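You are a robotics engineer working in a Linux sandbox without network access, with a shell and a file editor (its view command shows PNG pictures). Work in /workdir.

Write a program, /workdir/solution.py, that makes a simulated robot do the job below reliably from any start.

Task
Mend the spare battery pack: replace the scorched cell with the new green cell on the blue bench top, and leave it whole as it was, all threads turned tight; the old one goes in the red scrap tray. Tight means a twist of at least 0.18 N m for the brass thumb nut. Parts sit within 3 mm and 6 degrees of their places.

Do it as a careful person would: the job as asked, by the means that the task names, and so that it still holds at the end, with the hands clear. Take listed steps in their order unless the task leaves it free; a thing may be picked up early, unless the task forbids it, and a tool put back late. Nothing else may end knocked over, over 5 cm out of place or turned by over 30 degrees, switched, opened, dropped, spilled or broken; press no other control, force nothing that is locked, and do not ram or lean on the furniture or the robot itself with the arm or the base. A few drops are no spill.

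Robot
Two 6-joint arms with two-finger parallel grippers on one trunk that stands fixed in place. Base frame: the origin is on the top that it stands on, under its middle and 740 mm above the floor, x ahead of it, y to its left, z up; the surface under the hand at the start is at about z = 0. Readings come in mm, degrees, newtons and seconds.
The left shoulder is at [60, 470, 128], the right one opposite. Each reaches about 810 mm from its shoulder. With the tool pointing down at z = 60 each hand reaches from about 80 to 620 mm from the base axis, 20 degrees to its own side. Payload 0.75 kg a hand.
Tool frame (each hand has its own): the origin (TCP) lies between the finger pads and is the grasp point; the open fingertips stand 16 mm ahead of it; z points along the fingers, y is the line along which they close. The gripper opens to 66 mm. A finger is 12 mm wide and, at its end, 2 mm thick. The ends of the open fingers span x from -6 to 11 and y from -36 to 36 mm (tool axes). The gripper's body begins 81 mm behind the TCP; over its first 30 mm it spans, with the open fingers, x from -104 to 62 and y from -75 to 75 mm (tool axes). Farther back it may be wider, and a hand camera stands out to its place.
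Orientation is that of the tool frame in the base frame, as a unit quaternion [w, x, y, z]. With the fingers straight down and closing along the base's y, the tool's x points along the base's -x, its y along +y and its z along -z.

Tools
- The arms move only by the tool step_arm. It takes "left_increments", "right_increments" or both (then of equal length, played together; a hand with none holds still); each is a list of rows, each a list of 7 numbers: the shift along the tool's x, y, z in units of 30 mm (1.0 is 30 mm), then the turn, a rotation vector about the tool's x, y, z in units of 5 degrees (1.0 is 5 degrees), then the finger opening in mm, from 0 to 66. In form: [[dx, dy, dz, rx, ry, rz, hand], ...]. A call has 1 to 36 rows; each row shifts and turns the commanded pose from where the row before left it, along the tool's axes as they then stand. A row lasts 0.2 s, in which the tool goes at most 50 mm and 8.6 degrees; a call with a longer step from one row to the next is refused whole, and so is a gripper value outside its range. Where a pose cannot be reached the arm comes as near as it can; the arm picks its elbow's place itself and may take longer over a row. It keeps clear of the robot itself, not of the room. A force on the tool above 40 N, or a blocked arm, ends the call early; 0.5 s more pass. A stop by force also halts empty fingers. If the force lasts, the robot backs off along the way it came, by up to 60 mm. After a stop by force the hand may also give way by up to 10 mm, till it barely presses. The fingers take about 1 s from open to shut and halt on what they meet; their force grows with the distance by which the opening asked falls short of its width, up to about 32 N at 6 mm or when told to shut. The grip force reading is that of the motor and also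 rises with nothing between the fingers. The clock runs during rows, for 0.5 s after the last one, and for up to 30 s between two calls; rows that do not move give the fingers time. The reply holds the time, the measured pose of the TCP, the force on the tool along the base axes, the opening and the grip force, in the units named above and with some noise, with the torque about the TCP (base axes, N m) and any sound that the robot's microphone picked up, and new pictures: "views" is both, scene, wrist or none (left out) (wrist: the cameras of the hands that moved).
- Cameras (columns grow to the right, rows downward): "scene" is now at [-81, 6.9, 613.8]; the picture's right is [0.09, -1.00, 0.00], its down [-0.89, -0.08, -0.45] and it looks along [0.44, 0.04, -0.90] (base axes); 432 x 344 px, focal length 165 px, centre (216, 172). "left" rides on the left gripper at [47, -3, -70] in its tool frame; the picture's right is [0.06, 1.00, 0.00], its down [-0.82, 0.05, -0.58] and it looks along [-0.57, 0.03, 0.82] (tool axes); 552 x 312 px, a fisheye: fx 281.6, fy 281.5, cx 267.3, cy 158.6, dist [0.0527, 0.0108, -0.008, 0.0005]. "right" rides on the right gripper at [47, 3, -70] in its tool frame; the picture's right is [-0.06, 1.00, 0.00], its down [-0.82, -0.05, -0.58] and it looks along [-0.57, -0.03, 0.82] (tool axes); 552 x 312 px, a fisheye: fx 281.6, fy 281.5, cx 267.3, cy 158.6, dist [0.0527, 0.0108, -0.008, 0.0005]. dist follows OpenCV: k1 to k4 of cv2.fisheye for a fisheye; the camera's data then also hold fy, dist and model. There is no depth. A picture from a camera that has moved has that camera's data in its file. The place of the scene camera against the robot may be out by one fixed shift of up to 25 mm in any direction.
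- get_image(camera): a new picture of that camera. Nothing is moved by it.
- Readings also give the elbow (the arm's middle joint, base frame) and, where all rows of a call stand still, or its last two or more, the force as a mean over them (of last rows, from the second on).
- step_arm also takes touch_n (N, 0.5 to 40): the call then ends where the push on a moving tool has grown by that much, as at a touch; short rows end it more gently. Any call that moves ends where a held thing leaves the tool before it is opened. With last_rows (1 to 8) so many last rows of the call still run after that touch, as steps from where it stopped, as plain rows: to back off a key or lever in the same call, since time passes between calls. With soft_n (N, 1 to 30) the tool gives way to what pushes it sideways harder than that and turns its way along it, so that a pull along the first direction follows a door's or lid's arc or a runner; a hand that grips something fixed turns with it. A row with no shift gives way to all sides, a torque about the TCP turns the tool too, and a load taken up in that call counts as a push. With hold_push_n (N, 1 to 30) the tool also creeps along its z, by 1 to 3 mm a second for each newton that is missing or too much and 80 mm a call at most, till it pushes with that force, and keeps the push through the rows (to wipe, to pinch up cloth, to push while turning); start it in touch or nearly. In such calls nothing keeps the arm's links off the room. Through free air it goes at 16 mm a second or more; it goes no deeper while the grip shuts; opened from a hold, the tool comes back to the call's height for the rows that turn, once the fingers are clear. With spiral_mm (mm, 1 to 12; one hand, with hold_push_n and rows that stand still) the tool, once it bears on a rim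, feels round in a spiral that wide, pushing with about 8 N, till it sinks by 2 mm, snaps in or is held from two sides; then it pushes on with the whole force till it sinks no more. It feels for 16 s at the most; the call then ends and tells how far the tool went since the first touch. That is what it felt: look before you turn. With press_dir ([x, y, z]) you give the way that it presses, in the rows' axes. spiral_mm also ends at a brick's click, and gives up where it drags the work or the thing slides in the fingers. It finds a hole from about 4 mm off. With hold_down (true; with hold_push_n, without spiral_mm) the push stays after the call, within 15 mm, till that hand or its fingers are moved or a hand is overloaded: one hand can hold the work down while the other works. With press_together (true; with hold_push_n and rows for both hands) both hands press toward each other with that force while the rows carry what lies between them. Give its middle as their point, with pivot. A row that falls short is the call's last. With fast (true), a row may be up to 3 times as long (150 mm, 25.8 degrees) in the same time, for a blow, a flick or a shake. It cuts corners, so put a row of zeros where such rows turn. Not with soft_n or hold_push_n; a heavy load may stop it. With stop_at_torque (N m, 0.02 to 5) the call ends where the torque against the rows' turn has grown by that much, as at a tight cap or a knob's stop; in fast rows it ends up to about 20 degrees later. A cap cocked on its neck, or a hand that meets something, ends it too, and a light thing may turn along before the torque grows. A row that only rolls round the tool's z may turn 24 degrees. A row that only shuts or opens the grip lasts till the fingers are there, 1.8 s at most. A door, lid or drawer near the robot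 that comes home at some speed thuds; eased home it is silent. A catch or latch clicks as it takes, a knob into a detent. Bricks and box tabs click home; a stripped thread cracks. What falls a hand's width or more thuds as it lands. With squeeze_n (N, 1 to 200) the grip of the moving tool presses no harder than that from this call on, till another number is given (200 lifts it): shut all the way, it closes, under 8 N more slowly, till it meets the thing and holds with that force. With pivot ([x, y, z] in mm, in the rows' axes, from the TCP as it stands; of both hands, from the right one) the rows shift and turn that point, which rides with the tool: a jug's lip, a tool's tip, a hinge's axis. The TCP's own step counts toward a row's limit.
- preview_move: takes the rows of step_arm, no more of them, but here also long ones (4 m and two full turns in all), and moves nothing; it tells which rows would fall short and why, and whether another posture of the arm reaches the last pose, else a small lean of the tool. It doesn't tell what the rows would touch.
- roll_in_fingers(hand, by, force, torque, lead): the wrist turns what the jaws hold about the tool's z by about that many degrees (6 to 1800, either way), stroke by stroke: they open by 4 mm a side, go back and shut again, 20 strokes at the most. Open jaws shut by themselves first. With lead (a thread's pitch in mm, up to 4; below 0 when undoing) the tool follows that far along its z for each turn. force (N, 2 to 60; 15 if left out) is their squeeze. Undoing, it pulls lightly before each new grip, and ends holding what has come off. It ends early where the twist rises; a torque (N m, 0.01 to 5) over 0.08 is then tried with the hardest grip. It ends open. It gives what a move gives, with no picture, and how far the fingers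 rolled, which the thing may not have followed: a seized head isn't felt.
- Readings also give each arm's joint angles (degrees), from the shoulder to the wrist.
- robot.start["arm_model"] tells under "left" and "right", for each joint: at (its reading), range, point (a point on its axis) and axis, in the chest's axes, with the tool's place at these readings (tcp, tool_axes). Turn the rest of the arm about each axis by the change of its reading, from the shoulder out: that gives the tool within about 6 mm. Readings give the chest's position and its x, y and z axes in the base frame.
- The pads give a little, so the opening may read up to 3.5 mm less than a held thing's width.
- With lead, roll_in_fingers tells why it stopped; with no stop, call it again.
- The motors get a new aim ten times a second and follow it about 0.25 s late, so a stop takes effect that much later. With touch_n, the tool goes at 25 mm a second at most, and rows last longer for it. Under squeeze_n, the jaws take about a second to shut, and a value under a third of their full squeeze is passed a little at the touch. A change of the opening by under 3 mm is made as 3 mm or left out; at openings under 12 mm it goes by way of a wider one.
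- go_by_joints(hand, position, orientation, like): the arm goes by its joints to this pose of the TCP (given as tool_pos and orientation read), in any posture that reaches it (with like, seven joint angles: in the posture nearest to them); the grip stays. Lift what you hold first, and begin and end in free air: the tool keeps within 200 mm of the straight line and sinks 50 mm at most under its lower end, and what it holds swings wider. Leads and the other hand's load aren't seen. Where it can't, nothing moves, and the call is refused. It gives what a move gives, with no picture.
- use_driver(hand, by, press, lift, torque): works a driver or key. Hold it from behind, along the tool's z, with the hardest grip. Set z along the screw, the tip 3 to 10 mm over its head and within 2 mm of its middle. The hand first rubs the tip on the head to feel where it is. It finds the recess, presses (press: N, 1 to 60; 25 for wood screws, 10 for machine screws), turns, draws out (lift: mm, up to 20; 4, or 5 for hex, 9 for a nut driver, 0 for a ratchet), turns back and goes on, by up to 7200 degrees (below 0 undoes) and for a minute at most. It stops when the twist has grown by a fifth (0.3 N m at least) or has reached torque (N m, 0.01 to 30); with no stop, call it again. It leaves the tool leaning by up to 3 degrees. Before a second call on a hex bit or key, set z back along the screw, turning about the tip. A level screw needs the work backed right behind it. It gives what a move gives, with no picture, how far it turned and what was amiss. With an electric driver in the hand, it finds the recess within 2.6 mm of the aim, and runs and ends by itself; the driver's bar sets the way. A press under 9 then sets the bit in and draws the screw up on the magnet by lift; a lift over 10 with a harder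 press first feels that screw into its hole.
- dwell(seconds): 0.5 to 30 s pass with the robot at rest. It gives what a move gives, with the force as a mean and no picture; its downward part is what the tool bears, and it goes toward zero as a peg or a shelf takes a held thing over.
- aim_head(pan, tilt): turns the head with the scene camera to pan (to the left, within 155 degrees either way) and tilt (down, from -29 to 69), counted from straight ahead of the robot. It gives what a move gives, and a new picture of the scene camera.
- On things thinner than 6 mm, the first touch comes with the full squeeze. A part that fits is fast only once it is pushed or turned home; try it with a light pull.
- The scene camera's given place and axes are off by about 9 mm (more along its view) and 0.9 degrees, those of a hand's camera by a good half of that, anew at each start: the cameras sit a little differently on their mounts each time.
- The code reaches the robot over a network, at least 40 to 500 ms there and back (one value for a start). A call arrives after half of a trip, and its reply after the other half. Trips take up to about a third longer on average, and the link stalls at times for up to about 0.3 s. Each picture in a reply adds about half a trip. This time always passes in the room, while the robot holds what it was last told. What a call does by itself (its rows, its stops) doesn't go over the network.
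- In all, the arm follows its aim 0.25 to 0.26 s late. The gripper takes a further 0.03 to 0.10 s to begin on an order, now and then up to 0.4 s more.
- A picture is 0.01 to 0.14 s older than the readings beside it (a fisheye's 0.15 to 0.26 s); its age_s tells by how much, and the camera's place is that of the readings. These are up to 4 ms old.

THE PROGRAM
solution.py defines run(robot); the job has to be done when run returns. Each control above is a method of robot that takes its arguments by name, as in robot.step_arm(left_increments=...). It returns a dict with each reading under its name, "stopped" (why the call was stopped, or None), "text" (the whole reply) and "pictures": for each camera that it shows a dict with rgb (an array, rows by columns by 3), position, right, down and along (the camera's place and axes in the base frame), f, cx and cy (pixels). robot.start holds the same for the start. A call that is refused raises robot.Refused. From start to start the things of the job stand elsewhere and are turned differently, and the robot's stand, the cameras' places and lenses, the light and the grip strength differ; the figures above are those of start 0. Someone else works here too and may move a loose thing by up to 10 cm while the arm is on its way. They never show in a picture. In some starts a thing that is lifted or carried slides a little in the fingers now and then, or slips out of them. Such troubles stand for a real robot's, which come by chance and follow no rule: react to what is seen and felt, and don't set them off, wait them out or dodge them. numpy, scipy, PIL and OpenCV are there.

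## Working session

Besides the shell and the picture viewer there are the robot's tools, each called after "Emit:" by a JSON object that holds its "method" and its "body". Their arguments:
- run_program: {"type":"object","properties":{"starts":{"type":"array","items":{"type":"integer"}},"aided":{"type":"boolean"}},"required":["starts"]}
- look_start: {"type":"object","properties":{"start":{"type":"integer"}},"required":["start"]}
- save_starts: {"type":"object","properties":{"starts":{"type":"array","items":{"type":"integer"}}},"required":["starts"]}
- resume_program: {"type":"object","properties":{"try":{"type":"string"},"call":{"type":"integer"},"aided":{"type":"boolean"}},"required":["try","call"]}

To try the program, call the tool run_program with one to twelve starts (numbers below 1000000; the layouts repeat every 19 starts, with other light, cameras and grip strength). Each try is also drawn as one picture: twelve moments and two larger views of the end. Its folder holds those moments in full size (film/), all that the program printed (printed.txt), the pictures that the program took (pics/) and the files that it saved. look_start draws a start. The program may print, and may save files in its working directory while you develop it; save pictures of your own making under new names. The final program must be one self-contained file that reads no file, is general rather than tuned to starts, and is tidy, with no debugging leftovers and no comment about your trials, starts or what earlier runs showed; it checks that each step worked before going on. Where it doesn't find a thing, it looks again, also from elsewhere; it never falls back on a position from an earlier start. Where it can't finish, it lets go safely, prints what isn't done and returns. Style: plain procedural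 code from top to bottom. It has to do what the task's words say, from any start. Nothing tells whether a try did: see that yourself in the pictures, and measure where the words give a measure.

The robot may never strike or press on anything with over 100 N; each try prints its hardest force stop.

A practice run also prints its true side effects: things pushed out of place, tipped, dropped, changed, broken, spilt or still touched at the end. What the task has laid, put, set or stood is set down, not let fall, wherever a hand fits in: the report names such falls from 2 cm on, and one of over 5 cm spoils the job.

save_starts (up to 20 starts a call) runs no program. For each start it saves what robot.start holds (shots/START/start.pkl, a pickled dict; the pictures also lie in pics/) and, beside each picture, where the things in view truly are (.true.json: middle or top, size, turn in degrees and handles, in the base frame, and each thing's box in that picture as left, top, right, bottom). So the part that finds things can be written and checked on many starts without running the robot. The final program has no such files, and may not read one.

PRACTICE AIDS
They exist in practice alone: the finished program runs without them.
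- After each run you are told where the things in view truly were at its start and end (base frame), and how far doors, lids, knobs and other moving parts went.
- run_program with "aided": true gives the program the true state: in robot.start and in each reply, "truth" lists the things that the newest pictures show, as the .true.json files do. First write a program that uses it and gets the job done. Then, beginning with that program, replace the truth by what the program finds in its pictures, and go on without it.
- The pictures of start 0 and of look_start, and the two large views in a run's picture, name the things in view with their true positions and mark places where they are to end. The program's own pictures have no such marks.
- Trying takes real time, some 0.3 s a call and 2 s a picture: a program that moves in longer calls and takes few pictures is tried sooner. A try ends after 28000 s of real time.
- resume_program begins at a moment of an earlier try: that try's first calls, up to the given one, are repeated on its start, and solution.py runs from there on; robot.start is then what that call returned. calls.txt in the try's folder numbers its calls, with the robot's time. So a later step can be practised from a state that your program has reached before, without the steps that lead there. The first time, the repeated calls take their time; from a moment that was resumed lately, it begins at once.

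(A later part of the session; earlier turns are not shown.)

```bash
cd /workdir; wc -l src/*.py; cat dev/xnut.py; tail -60 runs/034_start1000/log.txt
```

```text
   16 src/_head.py
   60 src/a_geom.py
  180 src/b_edges.py
   38 src/c_parts.py
  109 src/d_arm.py
  102 src/e_vision.py
  198 src/f_find.py
  163 src/g_motion.py
  177 src/h_survey.py
  375 src/i_handle.py
  108 src/j_nuts.py
  123 src/k_cells.py
  136 src/k_lost.py
  113 src/l_run.py
 1898 total

def dev_drop(job, arm, nut, place):
    move_over(arm, place @ inv(arm.hold)); look_past_load(arm); settle(arm, place @ inv(arm.hold), 1.0)
    nut.pose = tool_now(arm) @ arm.hold; arm.load = None; arm.lost = nut
    set_opening(arm, 42.0); play(arm, still(arm, 5))
def dev_truth(arm, nut):
    look(arm)
    log_note('TRUTH', [(t.get('centre'),t.get('tilt')) for t in (DEV.truth or []) if 'nut' in t.get('name', '')], 'mine', placed(nut.pose, (0, 0, 8)), nut.pose[:3, 2])
def dev_topple(job, nut, mode):
    arm = job.left
    log_note('#### mode', mode)
    if mode in (0, 1):
        spot = turning_spot(job, arm, nut) @ flat(0, 0)
        pick(job, arm, nut); arm.hold = spun(arm.hold, top_grip('nut', -90, 0)); set_down(arm, spot); nut.level = 0; locate(arm, look(arm), nut)
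        for q in range(mode + 1):
            pick(job, arm, nut, [tool_pose((0, 0, 9), -90, 90 * q + 50) @ pose((-4, 0, -12))])
            set_down(arm, spot @ rests_of(nut)[q + 1]); arm.lost = nut
            if q < mode: find_lost(job, arm)
    else:
        pick(job, arm, nut)
        s = np.sign(nut.seat[0, 3]); side = np.sign(job.pack.pose[:2, 1] @ (1, 0.3))
        x, y = {2: (s * 89, side * 2.0), 3: (s * 50, side * 28.5), 4: (s * 57, 0)}[mode]
        yaw = heading(tool_now(arm) @ arm.hold)
        dev_drop(job, arm, nut, flat(*placed(job.pack.pose, (x, y, 0))[:2], 148, yaw))
def look_round(job):
    go_home(job.right); survey(job, job.left)
    for thing in [*job.parts.values(), *job.nuts]: thing.pose = job.pack.pose @ thing.spot
def steps_of(job):
    first = int(job.left.robot.start['left_tool_pos'][0] * 10) % 3
    def pickn(job): return min(job.nuts, key=lambda n: radius_of(job.left, (job.pack.pose @ n.seat)[:3, 3]))
    def off(job): take_off_nut(job, pickn(job))
    def topple(job, mode): dev_topple(job, pickn(job), mode)
    def check(job): dev_truth(job.left, pickn(job))
    def back(job):
        nut = pickn(job)
        if nut.spot is None: pick(job, job.left, nut); insert(job, job.left)
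    out = [('look', look_round, ()), ('off', off, ())]
    for mode in ((1, 2), (2, 3), (0, 3))[first]: out += [('topple', topple, (mode,)), ('check', check, ())]
    return out + [('back', back, ())]
  [566] l settle glide [-0.05 -0.72  3.85  0.13 -0.04 -0.56] F [-3.5, -2.8, 17.6]
  [569] l nut [248.9 312.   14.6] -24.4 d [ 0.48 -1.    2.8   0.01  0.06 -0.  ] 0.72/1.00/48 0.72/1.00/48 0.00/1.00/0
  [570] l settle 1 [ 0.21 -0.31  0.55 -0.   -0.13 -0.22] F [0.7, -1.1, 1.7]
  [571] l nut [249.1 312.7  13.3] -24.4 d [ 0.43  0.44 -0.68 -0.16 -0.31 -0.  ] 0.80/1.00/55 0.80/1.00/55 0.00/0.77/0
  [573] l settle glide [ 0.19 -0.73  3.66  0.23  0.02 -0.54] F [-1.8, -3.0, 16.2]
  [574] ! AGAIN the hand does not get round the nut
  [578] l nut [247.4 313.   16. ] -24.4 d [-1.35 -0.    3.88  0.07  0.04 -0.  ] 0.85/1.00/69 0.85/1.00/69 0.00/1.00/0
  [579] l settle 0 [-0.44  0.19 -0.31 -0.26 -0.03 -0.14] F [1.4, -1.2, 2.6]
  [580] l nut [247.6 313.   15.6] -24.4 d [ 0.3  -0.01 -0.38 -0.12  0.07 -0.  ] 0.82/1.00/64 0.82/1.00/64 0.00/0.87/0
  [582] l settle glide [ 0.52 -0.76  0.24 -0.09  0.07 -0.22] F [1.0, -1.2, 2.8]
  [583] l settle 1 [ 0.03  0.05 -0.32  0.08 -0.04 -0.01] F [3.6, -2.8, -1.5]
  [585] l hold nut w 24.8 [ 0.05  0.44  0.46 -0.11  0.07  0.02] 0.83/1.00/78
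  [587] l hold nut w 24.8 [-0.11  0.03  0.11 -0.08  0.06  0.  ] 0.82/0.99/78
  [591] l hold nut w 24.8 [-0.07 -0.01  0.05  0.27  0.01 -0.  ] 0.79/0.98/75
  [595] l settle glide [-0.17  0.37  0.46 -0.18 -0.19 -0.03] F [0.8, -0.1, 1.7]
  [606] below [(199, array([247., 312.,  -4.]), np.float64(1.0)), (63, array([254., 325.,  13.]), np.float64(-0.0)), (95, array([242., 325.,   9.]), np.float64(0.01)), (68, array([238., 321.,  10.]), np.float64(-0.0)), (83, array([236., 313.,   8.]), np.float64(-0.0)), (86, array([238., 306.,  11.]), np.float64(0.0)), (88, array([243., 305.,   8.]), np.float64(0.0)), (76, array([249., 300.,  10.]), np.float64(0.0)), (79, array([256., 303.,   9.]), np.float64(-0.01)), (90, array([257., 317.,  11.]), np.float64(-0.0)), (264, array([248., 313.,  13.]), np.float64(-1.0)), (196, array([249., 313.,  -4.]), np.float64(1.0)), (91, array([252., 322.,  11.]), np.float64(-0.0)), (94, array([236., 312.,  10.]), np.float64(-0.0)), (87, array([238., 306.,  10.]), np.float64(-0.0)), (66, array([242., 302.,   8.]), np.float64(-0.01)), (90, array([257., 317.,  11.]), np.float64(-0.0)), (252, array([248., 313.,  13.]), np.float64(-1.0)), (166, array([248., 313.,  -5.]), np.float64(1.0)), (82, array([252., 322.,   8.]), np.float64(0.0)), (115, array([236., 311.,   8.]), np.float64(-0.0)), (123, array([238., 307.,   7.]), np.float64(0.0)), (88, array([243., 304.,   9.]), np.float64(0.0)), (81, array([249., 302.,   6.]), np.float64(0.0)), (85, array([256., 318.,   9.]), np.float64(-0.0)), (261, array([248., 314.,  13.]), np.float64(-1.0))]
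  [610] l nut [249.  312.4  12.9] -25.0 d [ 1.35 -0.94 -0.08  0.12  0.48 -0.  ] 0.83/1.00/59 0.83/1.00/59 0.00/0.80/0
  [611] l settle 1 [-0.38 -1.    0.93 -0.21 -0.2  -0.14] F [0.2, -1.5, 1.5]
  [612] l nut [248.5 313.1  13.2] -25.0 d [ 0.15  0.09  1.71 -0.3  -0.27 -0.01] 0.80/1.00/55 0.80/1.00/55 0.22/0.77/1
  [614] l settle glide [ 0.49 -0.48  3.82  0.24 -0.1  -0.59] F [-1.8, -2.0, 14.7]
  [617] l nut [249.1 312.5  13. ] -24.9 d [ 1.01 -0.95  1.01  0.06  0.05 -0.  ] 0.83/1.00/59 0.83/1.00/59 0.00/0.89/0
  [618] l settle 1 [-0.13 -0.34  1.    0.17  0.04 -0.11] F [-0.1, -0.8, 1.9]
  [619] l nut [248.8 313.   12.9] -24.9 d [ 0.3  -0.03  1.29 -0.25 -0.19 -0.  ] 0.82/1.00/57 0.82/1.00/57 0.16/0.81/0
  [621] l settle glide [ 0.24 -0.62  3.94  0.16 -0.23 -0.55] F [-4.3, -1.9, 21.5]
  [624] l nut [248.7 312.3  14.2] -24.8 d [ 0.46 -1.25  2.72 -0.12 -0.03 -0.  ] 0.74/1.00/49 0.74/1.00/49 0.00/0.75/0
  [625] l settle 1 [ 0.24 -0.27  0.76 -0.04 -0.17 -0.08] F [-0.1, -0.7, 1.2]
  [626] l nut [248.7 313.   13. ] -24.8 d [ 0.43  0.46 -0.34 -0.13 -0.28 -0.  ] 0.81/1.00/56 0.81/1.00/56 0.16/0.78/0
  [628] l settle glide [-0.23 -0.65  4.11 -0.01 -0.04 -0.27] F [-5.7, -0.5, 20.4]
  [631] l nut [249.4 312.4  12.5] -24.8 d [ 1.17 -1.1   0.95  0.06 -0.06 -0.01] 0.85/1.00/61 0.85/1.00/61 0.00/0.76/0
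  [632] l settle 1 [ 0.19 -0.71  0.5  -0.17 -0.14 -0.12] F [1.0, -1.2, 1.1]
  [633] l nut [248.7 313.2  13.1] -24.7 d [ 0.09  0.1   2.13 -0.34 -0.31 -0.01] 0.78/1.00/52 0.78/1.00/52 0.00/0.76/0
  [635] l settle glide [ 0.24 -0.66  3.83 -0.06 -0.02 -0.3 ] F [-3.1, -1.7, 19.1]
  [638] l nut [249.2 312.6  12.5] -24.7 d [ 1.01 -1.04  0.79 -0.05 -0.04 -0.01] 0.83/1.00/58 0.83/1.00/58 0.00/0.78/0
  [639] l settle 1 [ 0.46  0.05  0.18 -0.13 -0.06 -0.14] F [0.1, -0.7, 1.7]
  [640] l nut [248.6 313.   12.9] -24.7 d [ 0.13 -0.19  1.86 -0.18 -0.22 -0.  ] 0.81/1.00/56 0.81/1.00/56 0.00/0.66/0
  [642] l settle glide [ 0.58 -0.28  4.31  0.23 -0.22 -0.48] F [-2.8, 0.3, 18.8]
  [645] l nut [249.1 312.6  12.9] -24.6 d [ 1.02 -0.99  1.51 -0.05 -0.09 -0.01] 0.85/1.00/62 0.85/1.00/62 0.00/1.00/0
  [646] l settle 1 [-0.19 -0.41  0.79 -0.12 -0.04 -0.01] F [0.6, -1.0, 1.9]
  [647] l nut [248.7 312.9  12.9] -24.6 d [ 0.25 -0.29  1.39 -0.22 -0.18 -0.  ] 0.82/1.00/57 0.82/1.00/57 0.00/0.87/0
  [649] l settle glide [-0.01 -0.45  4.35 -0.13 -0.17 -0.25] F [-4.7, -1.2, 23.0]
  [650] STOPPED the hand does not get round the nut Traceback (most recent call last):
  File "solution.py", line 1891, in run
    persist(job, step, things)
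    ~~~~~~~^^^^^^^^^^^^^^^^^^^
  File "solution.py", line 1863, in persist
    take_stock(job)
    ~~~~~~~~~~^^^^^
  File "solution.py", line 1785, in take_stock
    right_nut(job, nut)
    ~~~~~~~~~^^^^^^^^^^
  File "solution.py", line 1760, in right_nut
    pick(job, arm, nut, [grip] if turn else None)
    ~~~~^^^^^^^^^^^^^^^^^^^^^^^^^^^^^^^^^^^^^^^^^
  File "solution.py", line 1244, in pick
    approach(job, arm, thing, choose_grip)
    ~~~~~~~~^^^^^^^^^^^^^^^^^^^^^^^^^^^^^^
  File "solution.py", line 1188, in approach
    raise Trouble(f"the hand does not get round the {thing.name}")
<run_path>.Trouble: the hand does not get round the nut
```

```bash
cd /workdir; cat src/k_lost.py src/j_nuts.py
```

```text
# ------------------------------------------------------------------ when something falls

FLAT_LEVELS, ODD_LEVELS = (0, SEAT["nut"]), (14, 28, 48, 70, 88)
PART_MEETING = pose((200, 40, 235), (-45, 0, 0)) @ flat(0, 0, 0, -90)
END_GRIP = tool_pose((88, 0, 6), 180, 90) @ pose((-2.5, 0, 0))


def fit_across(arm, pictures, thing, place, rests_flat):
    """Fit a pose to several pictures in turn; gives how many agree, their merit and the pose."""
    upright = np.kron(np.eye(2), place[:3, :3])
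    doubt = upright.T @ np.diag([8.0, 8, 2.5, 1, 1, 7] if rests_flat else [8.0, 8, 7, 7, 7, 7]) ** 2 @ upright
    state, merits = np.zeros(6), []
    for picture in pictures:
        relative = inv(camera_of(arm, picture)) @ place
        fit = fit_edges(picture, lambda eye: visible_edges(thing.shape, eye), lambda step: nudged(relative, step),
                        state, doubt + np.diag([1, 1, 1, 0.3, 0.3, 0.3]), reaches=WIDE_REACHES)
        if rated(picture, thing.shape, fit, nudged(relative, fit.state)).good:
            state, doubt = fit.state, fit.covariance
            merits.append(fit.merit)
    return len(merits), sum(merits), nudged(place, state)


def over_pack(job, point, margin):
    return (abs(placed(inv(job.pack.pose), point)[:2]) < BASE[0].half + margin).all()


def look_below(job, arm, thing):
    """Look from three sides for a thing under the place where it was lost, on the bench or on the pack."""
    below, pictures, found = flat(*thing.pose[:2, 3], 0, heading(thing.pose)), [], []
    for roll, offset in ((0, (-70, 0)), (75, (-20, -70)), (-75, (-20, 70))):
        view = viewpoint(arm, placed(below, (0, 0, 40)), roll, offset, 270)
        if strain_of(arm, view) < 15:
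            move_over(arm, view)
            pictures.append(look(arm))
    levels = FLAT_LEVELS + (() if thing.name == "nut" else ODD_LEVELS)
    middle = (0, 0, max(b.top for b in thing.shape) - 6)
    rests = [flat(0, 0, 0, yaw) @ rest for rest in rests_of(thing)
             for yaw in (range(0, 360, 30) if thing.name == "nut" and abs(rest[2, 2]) < 0.7 else (0,))]
    known = [other for other in (job.pack, *job.nuts) if other is not thing and other.spot is None]
    for first, rest, level in product(range(len(pictures)), rests, levels):
        if level and not over_pack(job, below[:3, 3], 130):
            continue
        picture, others = pictures[first], pictures[first:] + pictures[:first]
        for place in search(picture, camera_of(arm, picture), thing, raised(below @ rest, level), 160, 2):
            count, merit, place = fit_across(arm, others, thing, place, level in FLAT_LEVELS)
            supported = not level or over_pack(job, placed(place, middle), 10)
            taken = sum(depth_in(other.shape, other.pose, placed(place, [middle])) for other in known) > 4
            if count >= 2 and supported and not taken:
                away = norm(gap(below, place)[:2])
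                found.append((merit / (1 + away / 100), place, None if level else max(place[2, 3], rest[2, 3])))
    log_note('below', [(round(merit), place[:3, 3].round(), round(place[2, 2], 2)) for merit, place, _ in found])  #DEV
    if found:
        _, thing.pose, thing.level = max(found, key=lambda entry: entry[0])
    return bool(found)


def over_seat(job, thing, limit):
    points = key_points(thing)
    offsets = placed(thing.pose, points) - placed(job.pack.pose @ thing.seat, points)
    return norm(offsets[:, :2], axis=1).max() < limit


def find_lost(job, arm):
    """Find where a thing has come to rest that fell from a hand: on its seat, on the pack or on the bench."""
    thing = arm.lost
    set_opening(use(job, arm), 66.0)
    shift(arm, (0, 0, max(top_of(thing) + 60 - tool_now(arm)[2, 3], 1)))
    if not (over_seat(job, thing, 15) and sits_right(job, arm, thing)):
        if not look_below(job, arm, thing):
            around = flat(*thing.pose[:2, 3], 0, heading(thing.pose)) @ rests_of(thing)[0]
            thing.level = around[2, 3]
            seek(arm, thing, around)
            if thing.name == "nut" and not look_below(job, arm, thing):
                raise Trouble("a nut cannot be found")
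        if over_seat(job, thing, 7) and not sits_right(job, arm, thing) and thing.name == "nut":
            thing.spot = thing.seat
            dress_pack(job)
    arm.lost = None


def set_upright(job, part):
    """Turn a part that has tumbled: the right hand holds it by an end while the left changes its grip."""
    pick(job, use(job, job.left), part)
    ends = flat(0, 0, 0, 180 * (job.left.hold[0, 0] > 0))
    hand_over(job.left, job.right, PART_MEETING @ ends @ inv(tumble_of(part)), ends @ END_GRIP)
    hand_over(job.right, job.left, PART_MEETING @ ends, ends @ top_grip(part.name, 0, 0))
    park(job, use(job, job.left))


def turning_spot(job, arm, nut):
    """The place on the bench, with its y across the arm, where the hand has most room to lean along that y."""
    room = room_map(job, [(thing, thing.pose) for thing in (job.pack, *job.nuts)
                          if thing is not nut and thing.spot is None])
    sweep = np.mgrid[-60:61:30, -140:141:35, 0:1].reshape(3, -1).T
    spots = [flat(*arm.shoulder[:2], 0, yaw) @ flat(radius, 0, 0, skew)
             for yaw, radius, skew in product(range(-90, 91, 5), range(185, 351, 15), (0, -15, 15))]
    return min(spots, key=lambda spot: np.exp(-map_values(room, placed(spot, sweep)) / 12).sum())


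def right_nut(job, nut):
    """Bring a toppled nut to a roomy spot and turn it there by quarters.

    For each, the hand takes it leaning one way and sets it down leaning the other.
    """
    arm = use(job, nut_arm(job, nut))
    spot = turning_spot(job, arm, nut)
    for turn in (0, 1, 1, 1):
        quarters = 1 if lies(nut) else 2
        grip = tool_pose((0, 0, 9), -90, 90 * quarters - 40 * turn) @ pose((-4, 0, -12))
        pick(job, arm, nut, [grip] if turn else None)
        if quarters == 2:
            arm.hold = spun(arm.hold, grip)
        if not set_down(arm, spot @ rests_of(nut)[quarters - turn]):
            break
        arm.lost = nut
        find_lost(job, arm)
        if nut.pose[2, 2] > 0.7:
            return
    raise Trouble("a nut cannot be set upright")


def take_stock(job):
    """Set down what is held, find what has fallen and right what has tumbled."""
    for arm in (job.left, job.right):
        if arm.load is not None:
            park(job, use(job, arm))
            seek(arm, job.pack)
        if arm.lost is not None:
            find_lost(job, arm)
    for part in job.parts.values():
        if part.spot is None and part.pose[2, 2] < 0.3:
            set_upright(job, part)
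    for nut in job.nuts:
        if nut.spot is None and nut.pose[2, 2] < 0.7:
            right_nut(job, nut)

# ------------------------------------------------------------------ the thumb nuts

def nut_arm(job, nut):
    point = (job.pack.pose @ nut.seat)[:3, 3]
    left, right = radius_of(job.left, point), radius_of(job.right, point)
    return job.left if left < 480 or left < right else job.right


def rolled_grip(arm, nut, roll):
    """The grip on a nut's axis at which the last joint is turned by about roll, anticlockwise from above."""
    yaw = bearing(arm, nut.pose[:3, 3]) + roll - arm.spin * arm.errors[5] - heading(nut.pose)
    return tool_pose((0, 0, GRIPS["nut"].height), yaw)


def roll_range(arm, nut):
    """The widest span of the last joint over which the gripper's body keeps clear of the trunk."""
    rolls = np.arange(-155, 156, 5.0)
    trunk = np.array([inv(nut.pose @ rolled_grip(arm, nut, roll))[:2, 3] for roll in rolls])
    clear = norm(trunk - np.clip(trunk, (-90, -55), (50, 55)), axis=1) > 40
    ends = np.flatnonzero(np.diff(np.r_[False, clear, False])).reshape(-1, 2)
    if not len(ends):
        raise Trouble("a nut is too near the robot's trunk")
    first, last = ends[np.diff(ends).argmax()]
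    return rolls[first], rolls[last - 1]


def nut_height(job, arm, nut):
    """Rise off a nut and measure how high it sits on its stud, where the lines of sight from two sides cross."""
    low, high = roll_range(arm, nut)
    shift(arm, (0, 0, 32))
    feet, slopes = [], []
    for roll in np.clip((low + high) / 2 + np.array([-85, 85]), low, high):
        travel(arm, raised(nut.pose @ rolled_grip(arm, nut, roll), 32) @ pose((10, 0, 0)))
        picture = look(arm)
        if not refresh(job, arm, nut, picture):
            seek(arm, job.pack)
            raise Trouble("the pack was lost from sight")
        if not locate(arm, picture, nut, 15):
            nut.spot, arm.lost = None, nut
            dress_pack(job)
            raise Trouble("a nut does not show on its stud")
        top, eye = placed(inv(job.pack.pose), [placed(nut.pose, (0, 0, 16)), camera_of(arm, picture)[:3, 3]])
        slopes.append((eye - top)[:2] / (eye - top)[2])
        feet.append(top[:2] - slopes[-1] * (top[2] - 16))
    apart = slopes[0] - slopes[1]
    height = (feet[1] - feet[0]) @ apart / (apart @ apart)
    log_note('nut height', round(height, 1), norm(apart))  #DEV
    nut.spot = raised(nut.seat, np.clip(height, SEAT["nut"], NUT_REST) - NUT_REST)
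    dress_pack(job)
    return height


def turn_nut(job, arm, nut, turns):
    """Turn a nut stroke by stroke, down the stud if turns > 0; True once the twist rises on the way down."""
    set_opening(arm, 56.0)
    approach(job, arm, nut, lambda: rolled_grip(arm, nut, roll_range(arm, nut)[int(turns > 0)]))
    stroke = np.sign(turns) * np.ptp(roll_range(arm, nut))
    for _ in range(int(np.ceil(360 * turns / stroke))):
        set_opening(arm, 0.0, squeeze_n=25)
        if not holds(arm, "nut"):
            set_opening(arm, 42.0)
            return False
        play(arm, roll_rows(arm, stroke), **({"stop_at_torque": 0.1} if turns > 0 else {}))
        if arm.stopped:
            set_opening(arm, 38.0)
            return turns > 0
        sink = nut.spot[2, 3] - np.clip(nut.spot[2, 3] - stroke / 360, SEAT["nut"], NUT_REST)
        nut.spot, arm.opening = raised(nut.spot, -sink), 38.0
        play(arm, still(arm) + [[0, 0, sink / 30, 0, 0, 0, arm.opening]] + roll_rows(arm, -stroke))
        arm.aim = arm.joints if arm.stopped else reach_for(
            arm, raised(forward(arm, arm.aim + arm.errors[:6]), -sink))
    return False


def unscrew(job, arm, nut):
    for _ in range(4):
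        turn_nut(job, arm, nut, nut.spot[2, 3] - NUT_REST - 0.7)
        dress_pack(job)
        if nut_height(job, arm, nut) > NUT_REST - 1.3:
            return
    raise Trouble("a nut does not come undone")


def tighten(job, arm, nut):
    """Twist a seated nut in small steps, with the hardest grip, until the readings show it tight."""
    set_opening(arm, 56.0)
    approach(job, arm, nut, lambda: rolled_grip(arm, nut, np.dot(roll_range(arm, nut), (0.3, 0.7))))
    set_opening(arm, 0.0, squeeze_n=200)
    twists, tight = [], False
    while holds(arm, "nut") and len(twists) < 20 and not tight:
        arm.aim = arm.aim + (0, 0, 0, 0, 0, 3 * arm.spin)
        play(arm, roll_rows(arm, 3) + still(arm, 3))
        twists.append(-arm.twist)
        log_note('twist', round(arm.twist, 2), arm.joints[5], arm.width)  #DEV
        tight = len(twists) > 3 and (np.mean(twists[-2:]) > 0.27 or sum(twists[-5:]) / 5 > 0.22)
    set_opening(arm, 38.0)
    shift(arm, (0, 0, 45))
    return tight


def screw_down(job, arm, nut):
    for _ in range(6):
        stuck = turn_nut(job, arm, nut, nut.spot[2, 3] - SEAT["nut"] + 2.0)
        dress_pack(job)
        if nut_height(job, arm, nut) < SEAT["nut"] + 2 and stuck and tighten(job, arm, nut):
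            return
    raise Trouble("a nut does not turn tight")
```

```bash
cd /workdir; grep -n -E "==|####|TRUTH|below|AGAIN|STOPPED|! " runs/034_start1000/log.txt | cut -c1-600 | head -60; echo; grep -n -E "==|####|TRUTH|below|AGAIN|STOPPED|! " runs/034_start1007/log.txt | cut -c1-1200 | head -60
```

```text
1:== 0 look call 0 t 0.0 cpu 1
10:== 1 off call 19 t 58.7 cpu 28
32:== 2 topple call 80 t 212.0 cpu 46
33:  [80] #### mode 2
43:== 3 check call 97 t 240.1 cpu 49
50:  [108] below [(69, array([ 83., 274., 129.]), np.float64(-0.01)), (75, array([ 80., 273., 129.]), np.float64(0.01)), (55, array([ 83., 254., 129.]), np.float64(-0.0)), (67, array([ 87., 255., 128.]), np.float64(-0.01)), (159, array([ 83., 272., 129.]), np.float64(-0.0)), (73, array([ 80., 273., 129.]), np.float64(0.01))]
60:  [137] below [(234, array([255., 311.,  10.]), np.float64(0.0)), (56, array([242., 297.,  12.]), np.float64(0.01)), (127, array([245., 294.,  11.]), np.float64(0.01)), (49, array([252., 296.,  14.]), np.float64(0.0)), (234, array([255., 311.,  10.]), np.float64(0.01)), (80, array([244., 298.,  12.]), np.float64(0.01)), (115, array([246., 294.,  13.]), np.float64(0.01)), (58, array([249., 294.,  13.]), np.float64(0.0)), (218, array([255., 312.,  10.]), np.float64(-0.0)), (125, array([245., 294.,  11.]), np.float64(0.01)), (76, array([249., 300.,  18.]), np.float64(-1.0))]
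70:  [168] below [(225, array([252., 320.,  -3.]), np.float64(1.0)), (73, array([256., 329.,  13.]), np.float64(-0.0)), (124, array([254., 321.,  15.]), np.float64(-1.0)), (229, array([253., 320.,  -3.]), np.float64(1.0)), (74, array([256., 329.,  13.]), np.float64(-0.0)), (123, array([254., 321.,  15.]), np.float64(-1.0)), (226, array([253., 321.,  -3.]), np.float64(1.0)), (75, array([256., 329.,  13.]), np.float64(-0.0)), (69, array([261., 326.,  13.]), np.float64(-0.0)), (124, array([254., 321.,  15.]), np.float64(-1.0))]
71:  [169] TRUTH [([257.0, 316.0, 8.0], 0), ([14.0, 109.0, 124.0], 0)] mine [253.39 320.39   4.85] [0. 0. 1.]
72:== 4 topple call 169 t 425.8 cpu 113
73:  [169] #### mode 3
83:== 5 check call 187 t 457.9 cpu 115
84:  [195] below [(75, array([214., 183.,  -4.]), np.float64(1.0)), (53, array([206., 192.,   7.]), np.float64(0.0)), (72, array([204., 189.,   8.]), np.float64(0.01)), (73, array([201., 182.,   8.]), np.float64(-0.0)), (101, array([214., 183.,  15.]), np.float64(-1.0)), (73, array([214., 184.,  -5.]), np.float64(1.0)), (56, array([206., 192.,   8.]), np.float64(-0.0)), (75, array([202., 188.,   6.]), np.float64(0.01)), (73, array([201., 183.,   7.]), np.float64(-0.0)), (37, array([200., 178.,  11.]), np.float64(0.0)), (101, array([214., 183.,  15.]), np.float64(-1.0)), (74, array([214., 183.,
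94:  [226] below [(188, array([247., 312.,  -4.]), np.float64(1.0)), (102, array([252., 322.,  10.]), np.float64(-0.0)), (69, array([237., 321.,   9.]), np.float64(-0.0)), (93, array([235., 311.,  10.]), np.float64(0.0)), (72, array([238., 306.,  12.]), np.float64(-0.0)), (83, array([243., 305.,   8.]), np.float64(0.0)), (70, array([247., 302.,  10.]), np.float64(-0.0)), (275, array([248., 313.,  14.]), np.float64(-1.0)), (200, array([248., 313.,  -4.]), np.float64(1.0)), (102, array([253., 322.,  10.]), np.float64(-0.0)), (73, array([240., 323.,  11.]), np.float64(0.0)), (79, array([235., 311
119:  [270] ! AGAIN the hand does not get round the nut
129:  [301] below [(207, array([248., 312.,  -4.]), np.float64(1.0)), (91, array([253., 321.,  11.]), np.float64(0.01)), (97, array([238., 321.,  11.]), np.float64(-0.0)), (78, array([239., 306.,  11.]), np.float64(0.0)), (78, array([248., 301.,  10.]), np.float64(0.01)), (93, array([257., 317.,  11.]), np.float64(-0.0)), (300, array([248., 313.,  13.]), np.float64(-1.0)), (209, array([249., 313.,  -4.]), np.float64(1.0)), (91, array([253., 321.,  11.]), np.float64(0.01)), (78, array([239., 306.,  11.]), np.float64(0.0)), (60, array([259., 306.,  12.]), np.float64(-0.01)), (93, array([257., 31
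154:  [345] ! AGAIN the hand does not get round the nut
164:  [376] below [(194, array([248., 311.,  -4.]), np.float64(1.0)), (88, array([252., 321.,  11.]), np.float64(0.0)), (90, array([243., 323.,  10.]), np.float64(0.01)), (113, array([236., 317.,  10.]), np.float64(0.0)), (92, array([236., 310.,  10.]), np.float64(0.0)), (105, array([239., 305.,  10.]), np.float64(0.0)), (68, array([259., 305.,  10.]), np.float64(0.0)), (86, array([257., 317.,  12.]), np.float64(0.0)), (286, array([249., 312.,  14.]), np.float64(-1.0)), (197, array([249., 312.,  -4.]), np.float64(1.0)), (88, array([252., 321.,  11.]), np.float64(0.0)), (67, array([247., 325., 
191:  [422] ! AGAIN the hand does not get round the nut
201:  [453] below [(217, array([249., 313.,  -6.]), np.float64(1.0)), (101, array([252., 322.,  10.]), np.float64(0.0)), (67, array([248., 325.,  11.]), np.float64(-0.0)), (99, array([244., 324.,  10.]), np.float64(0.01)), (80, array([236., 317.,  10.]), np.float64(0.01)), (88, array([236., 311.,  10.]), np.float64(-0.0)), (74, array([238., 306.,  11.]), np.float64(-0.0)), (69, array([243., 302.,  12.]), np.float64(-0.0)), (74, array([248., 301.,   9.]), np.float64(0.0)), (86, array([258., 318.,  10.]), np.float64(-0.0)), (269, array([249., 313.,  14.]), np.float64(-1.0)), (191, array([249., 3
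226:  [497] ! AGAIN the hand does not get round the nut
236:  [528] below [(197, array([248., 312.,  -5.]), np.float64(1.0)), (94, array([254., 321.,  10.]), np.float64(-0.0)), (109, array([239., 306.,   9.]), np.float64(-0.0)), (126, array([244., 303.,   8.]), np.float64(0.01)), (80, array([257., 317.,  11.]), np.float64(-0.0)), (283, array([248., 313.,  13.]), np.float64(-1.0)), (194, array([249., 313.,  -4.]), np.float64(1.0)), (94, array([254., 321.,  10.]), np.float64(-0.0)), (75, array([247., 325.,   8.]), np.float64(0.0)), (106, array([238., 307.,   9.]), np.float64(0.0)), (80, array([243., 302.,  11.]), np.float64(-0.0)), (80, array([257., 
263:  [574] ! AGAIN the hand does not get round the nut
273:  [606] below [(199, array([247., 312.,  -4.]), np.float64(1.0)), (63, array([254., 325.,  13.]), np.float64(-0.0)), (95, array([242., 325.,   9.]), np.float64(0.01)), (68, array([238., 321.,  10.]), np.float64(-0.0)), (83, array([236., 313.,   8.]), np.float64(-0.0)), (86, array([238., 306.,  11.]), np.float64(0.0)), (88, array([243., 305.,   8.]), np.float64(0.0)), (76, array([249., 300.,  10.]), np.float64(0.0)), (79, array([256., 303.,   9.]), np.float64(-0.01)), (90, array([257., 317.,  11.]), np.float64(-0.0)), (264, array([248., 313.,  13.]), np.float64(-1.0)), (196, array([249., 31
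298:  [650] STOPPED the hand does not get round the nut Traceback (most recent call last):

1:== 0 look call 0 t 0.0 cpu 1
10:== 1 off call 19 t 58.6 cpu 26
32:== 2 topple call 80 t 212.7 cpu 54
33:  [80] #### mode 2
43:== 3 check call 100 t 244.5 cpu 56
50:  [113] below [(83, array([191., 136., 129.]), np.float64(0.0)), (209, array([188., 135., 128.]), np.float64(-0.01)), (56, array([197., 118., 129.]), np.float64(0.01)), (181, array([201., 120., 128.]), np.float64(-0.0)), (48, array([195., 126., 117.]), np.float64(1.0)), (74, array([192., 139., 130.]), np.float64(0.0)), (245, array([188., 136., 129.]), np.float64(0.0)), (64, array([196., 120., 130.]), np.float64(-0.0)), (182, array([200., 120., 128.]), np.float64(0.0)), (53, array([202., 124., 131.]), np.float64(-0.0)), (55, array([197., 138., 128.]), np.float64(0.0)), (83, array([192., 136., 129.]), np.float64(-0.0)), (225, array([188., 136., 128.]), np.float64(-0.01)), (163, array([201., 121., 128.]), np.float64(0.01)), (56, array([154.,  74.,  11.]), np.float64(-0.02)), (53, array([202., 124., 131.]), np.float64(-0.0))]
60:  [144] below [(226, array([114., 259.,  13.]), np.float64(0.01)), (66, array([113., 264.,  14.]), np.float64(-0.0)), (53, array([ 96., 264.,  13.]), np.float64(-0.0)), (114, array([ 95., 259.,  14.]), np.float64(-0.01)), (46, array([ 98., 255.,  13.]), np.float64(0.0)), (95, array([114., 254.,  13.]), np.float64(0.01)), (229, array([114., 259.,  12.]), np.float64(0.0)), (71, array([115., 263.,  15.]), np.float64(-0.0)), (87, array([ 97., 263.,  15.]), np.float64(0.01)), (120, array([ 92., 259.,  12.]), np.float64(-0.0)), (67, array([115., 256.,  16.]), np.float64(-0.0)), (233, array([115., 259.,  13.]), np.float64(0.0)), (79, array([ 96., 264.,  14.]), np.float64(0.0)), (116, array([ 94., 259.,  13.]),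 np.float64(-0.01)), (48, array([ 95., 255.,  13.]), np.float64(0.0)), (73, array([113., 253.,  12.]), np.float64(0.01))]
70:  [176] below [(244, array([114., 262.,  -1.]), np.float64(1.0)), (65, array([125., 270.,  10.]), np.float64(0.01)), (69, array([114., 252.,  12.]), np.float64(0.0)), (170, array([114., 262.,  18.]), np.float64(-1.0)), (235, array([114., 262.,  -2.]), np.float64(1.0)), (68, array([125., 271.,   9.]), np.float64(0.0)), (69, array([113., 251.,  13.]), np.float64(0.0)), (69, array([125., 257.,  14.]), np.float64(0.0)), (164, array([114., 262.,  18.]), np.float64(-1.0)), (236, array([115., 263.,  -2.]), np.float64(1.0)), (63, array([126., 266.,  16.]), np.float64(-0.01)), (70, array([105., 268.,  11.]), np.float64(0.0)), (66, array([106., 256.,  14.]), np.float64(0.0)), (69, array([114., 252.,  12.]), np.float64(0.0)), (69, array([125., 257.,  14.]), np.float64(0.0)), (168, array([115., 263.,  17.]), np.float64(-1.0))]
71:  [177] TRUTH [([119.0, 264.0, 8.0], 0), ([166.0, -39.0, 124.0], 0)] mine [114.08 262.35   6.54] [-0.   -0.01  1.  ]
72:== 4 topple call 177 t 438.2 cpu 129
73:  [177] #### mode 3
84:== 5 check call 196 t 467.5 cpu 131
85:  [204] below [(163, array([267.,  92.,  -1.]), np.float64(1.0)), (89, array([279.,  91.,  11.]), np.float64(0.01)), (65, array([276.,  99.,  11.]), np.float64(0.0)), (42, array([265., 106.,  14.]), np.float64(0.0)), (55, array([259., 103.,  14.]), np.float64(-0.01)), (96, array([256.,  98.,  13.]), np.float64(-0.0)), (62, array([257.,  92.,  13.]), np.float64(-0.0)), (56, array([257.,  89.,  15.]), np.float64(-0.0)), (48, array([258.,  83.,  15.]), np.float64(-0.01)), (80, array([279.,  86.,  10.]), np.float64(0.01)), (103, array([267.,  92.,  19.]), np.float64(-1.0)), (161, array([267.,  92.,  -1.]), np.float64(1.0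)), (82, array([278.,  92.,  11.]), np.float64(0.0)), (47, array([261., 105.,  14.]), np.float64(0.01)), (57, array([256.,  98.,  12.]), np.float64(-0.0)), (66, array([257.,  93.,  12.]), np.float64(-0.0)), (58, array([256.,  89.,  15.]), np.float64(-0.0)), (79, array([279.,  88.,   8.]), np.float64(0.01)), (163, array([267.,  93.,  -1.]), np.float64(1.0)), (85, array([278.,  91.,  11.]), np.float64(0.01)), (55, array([276.,  98.,  12.]), np.float64(0.01)), (40, array([263., 106.,  17.]), np.float64(0.0)), (55, array([259., 103.,  14.]), np.float64(-0.01)), (80, arra
86:  [205] TRUTH [([271.0, 94.0, 8.0], 0), ([166.0, -39.0, 124.0], 0)] mine [267.02  92.76   6.98] [ 0. -0.  1.]
87:== 6 back call 205 t 506.6 cpu 156
```

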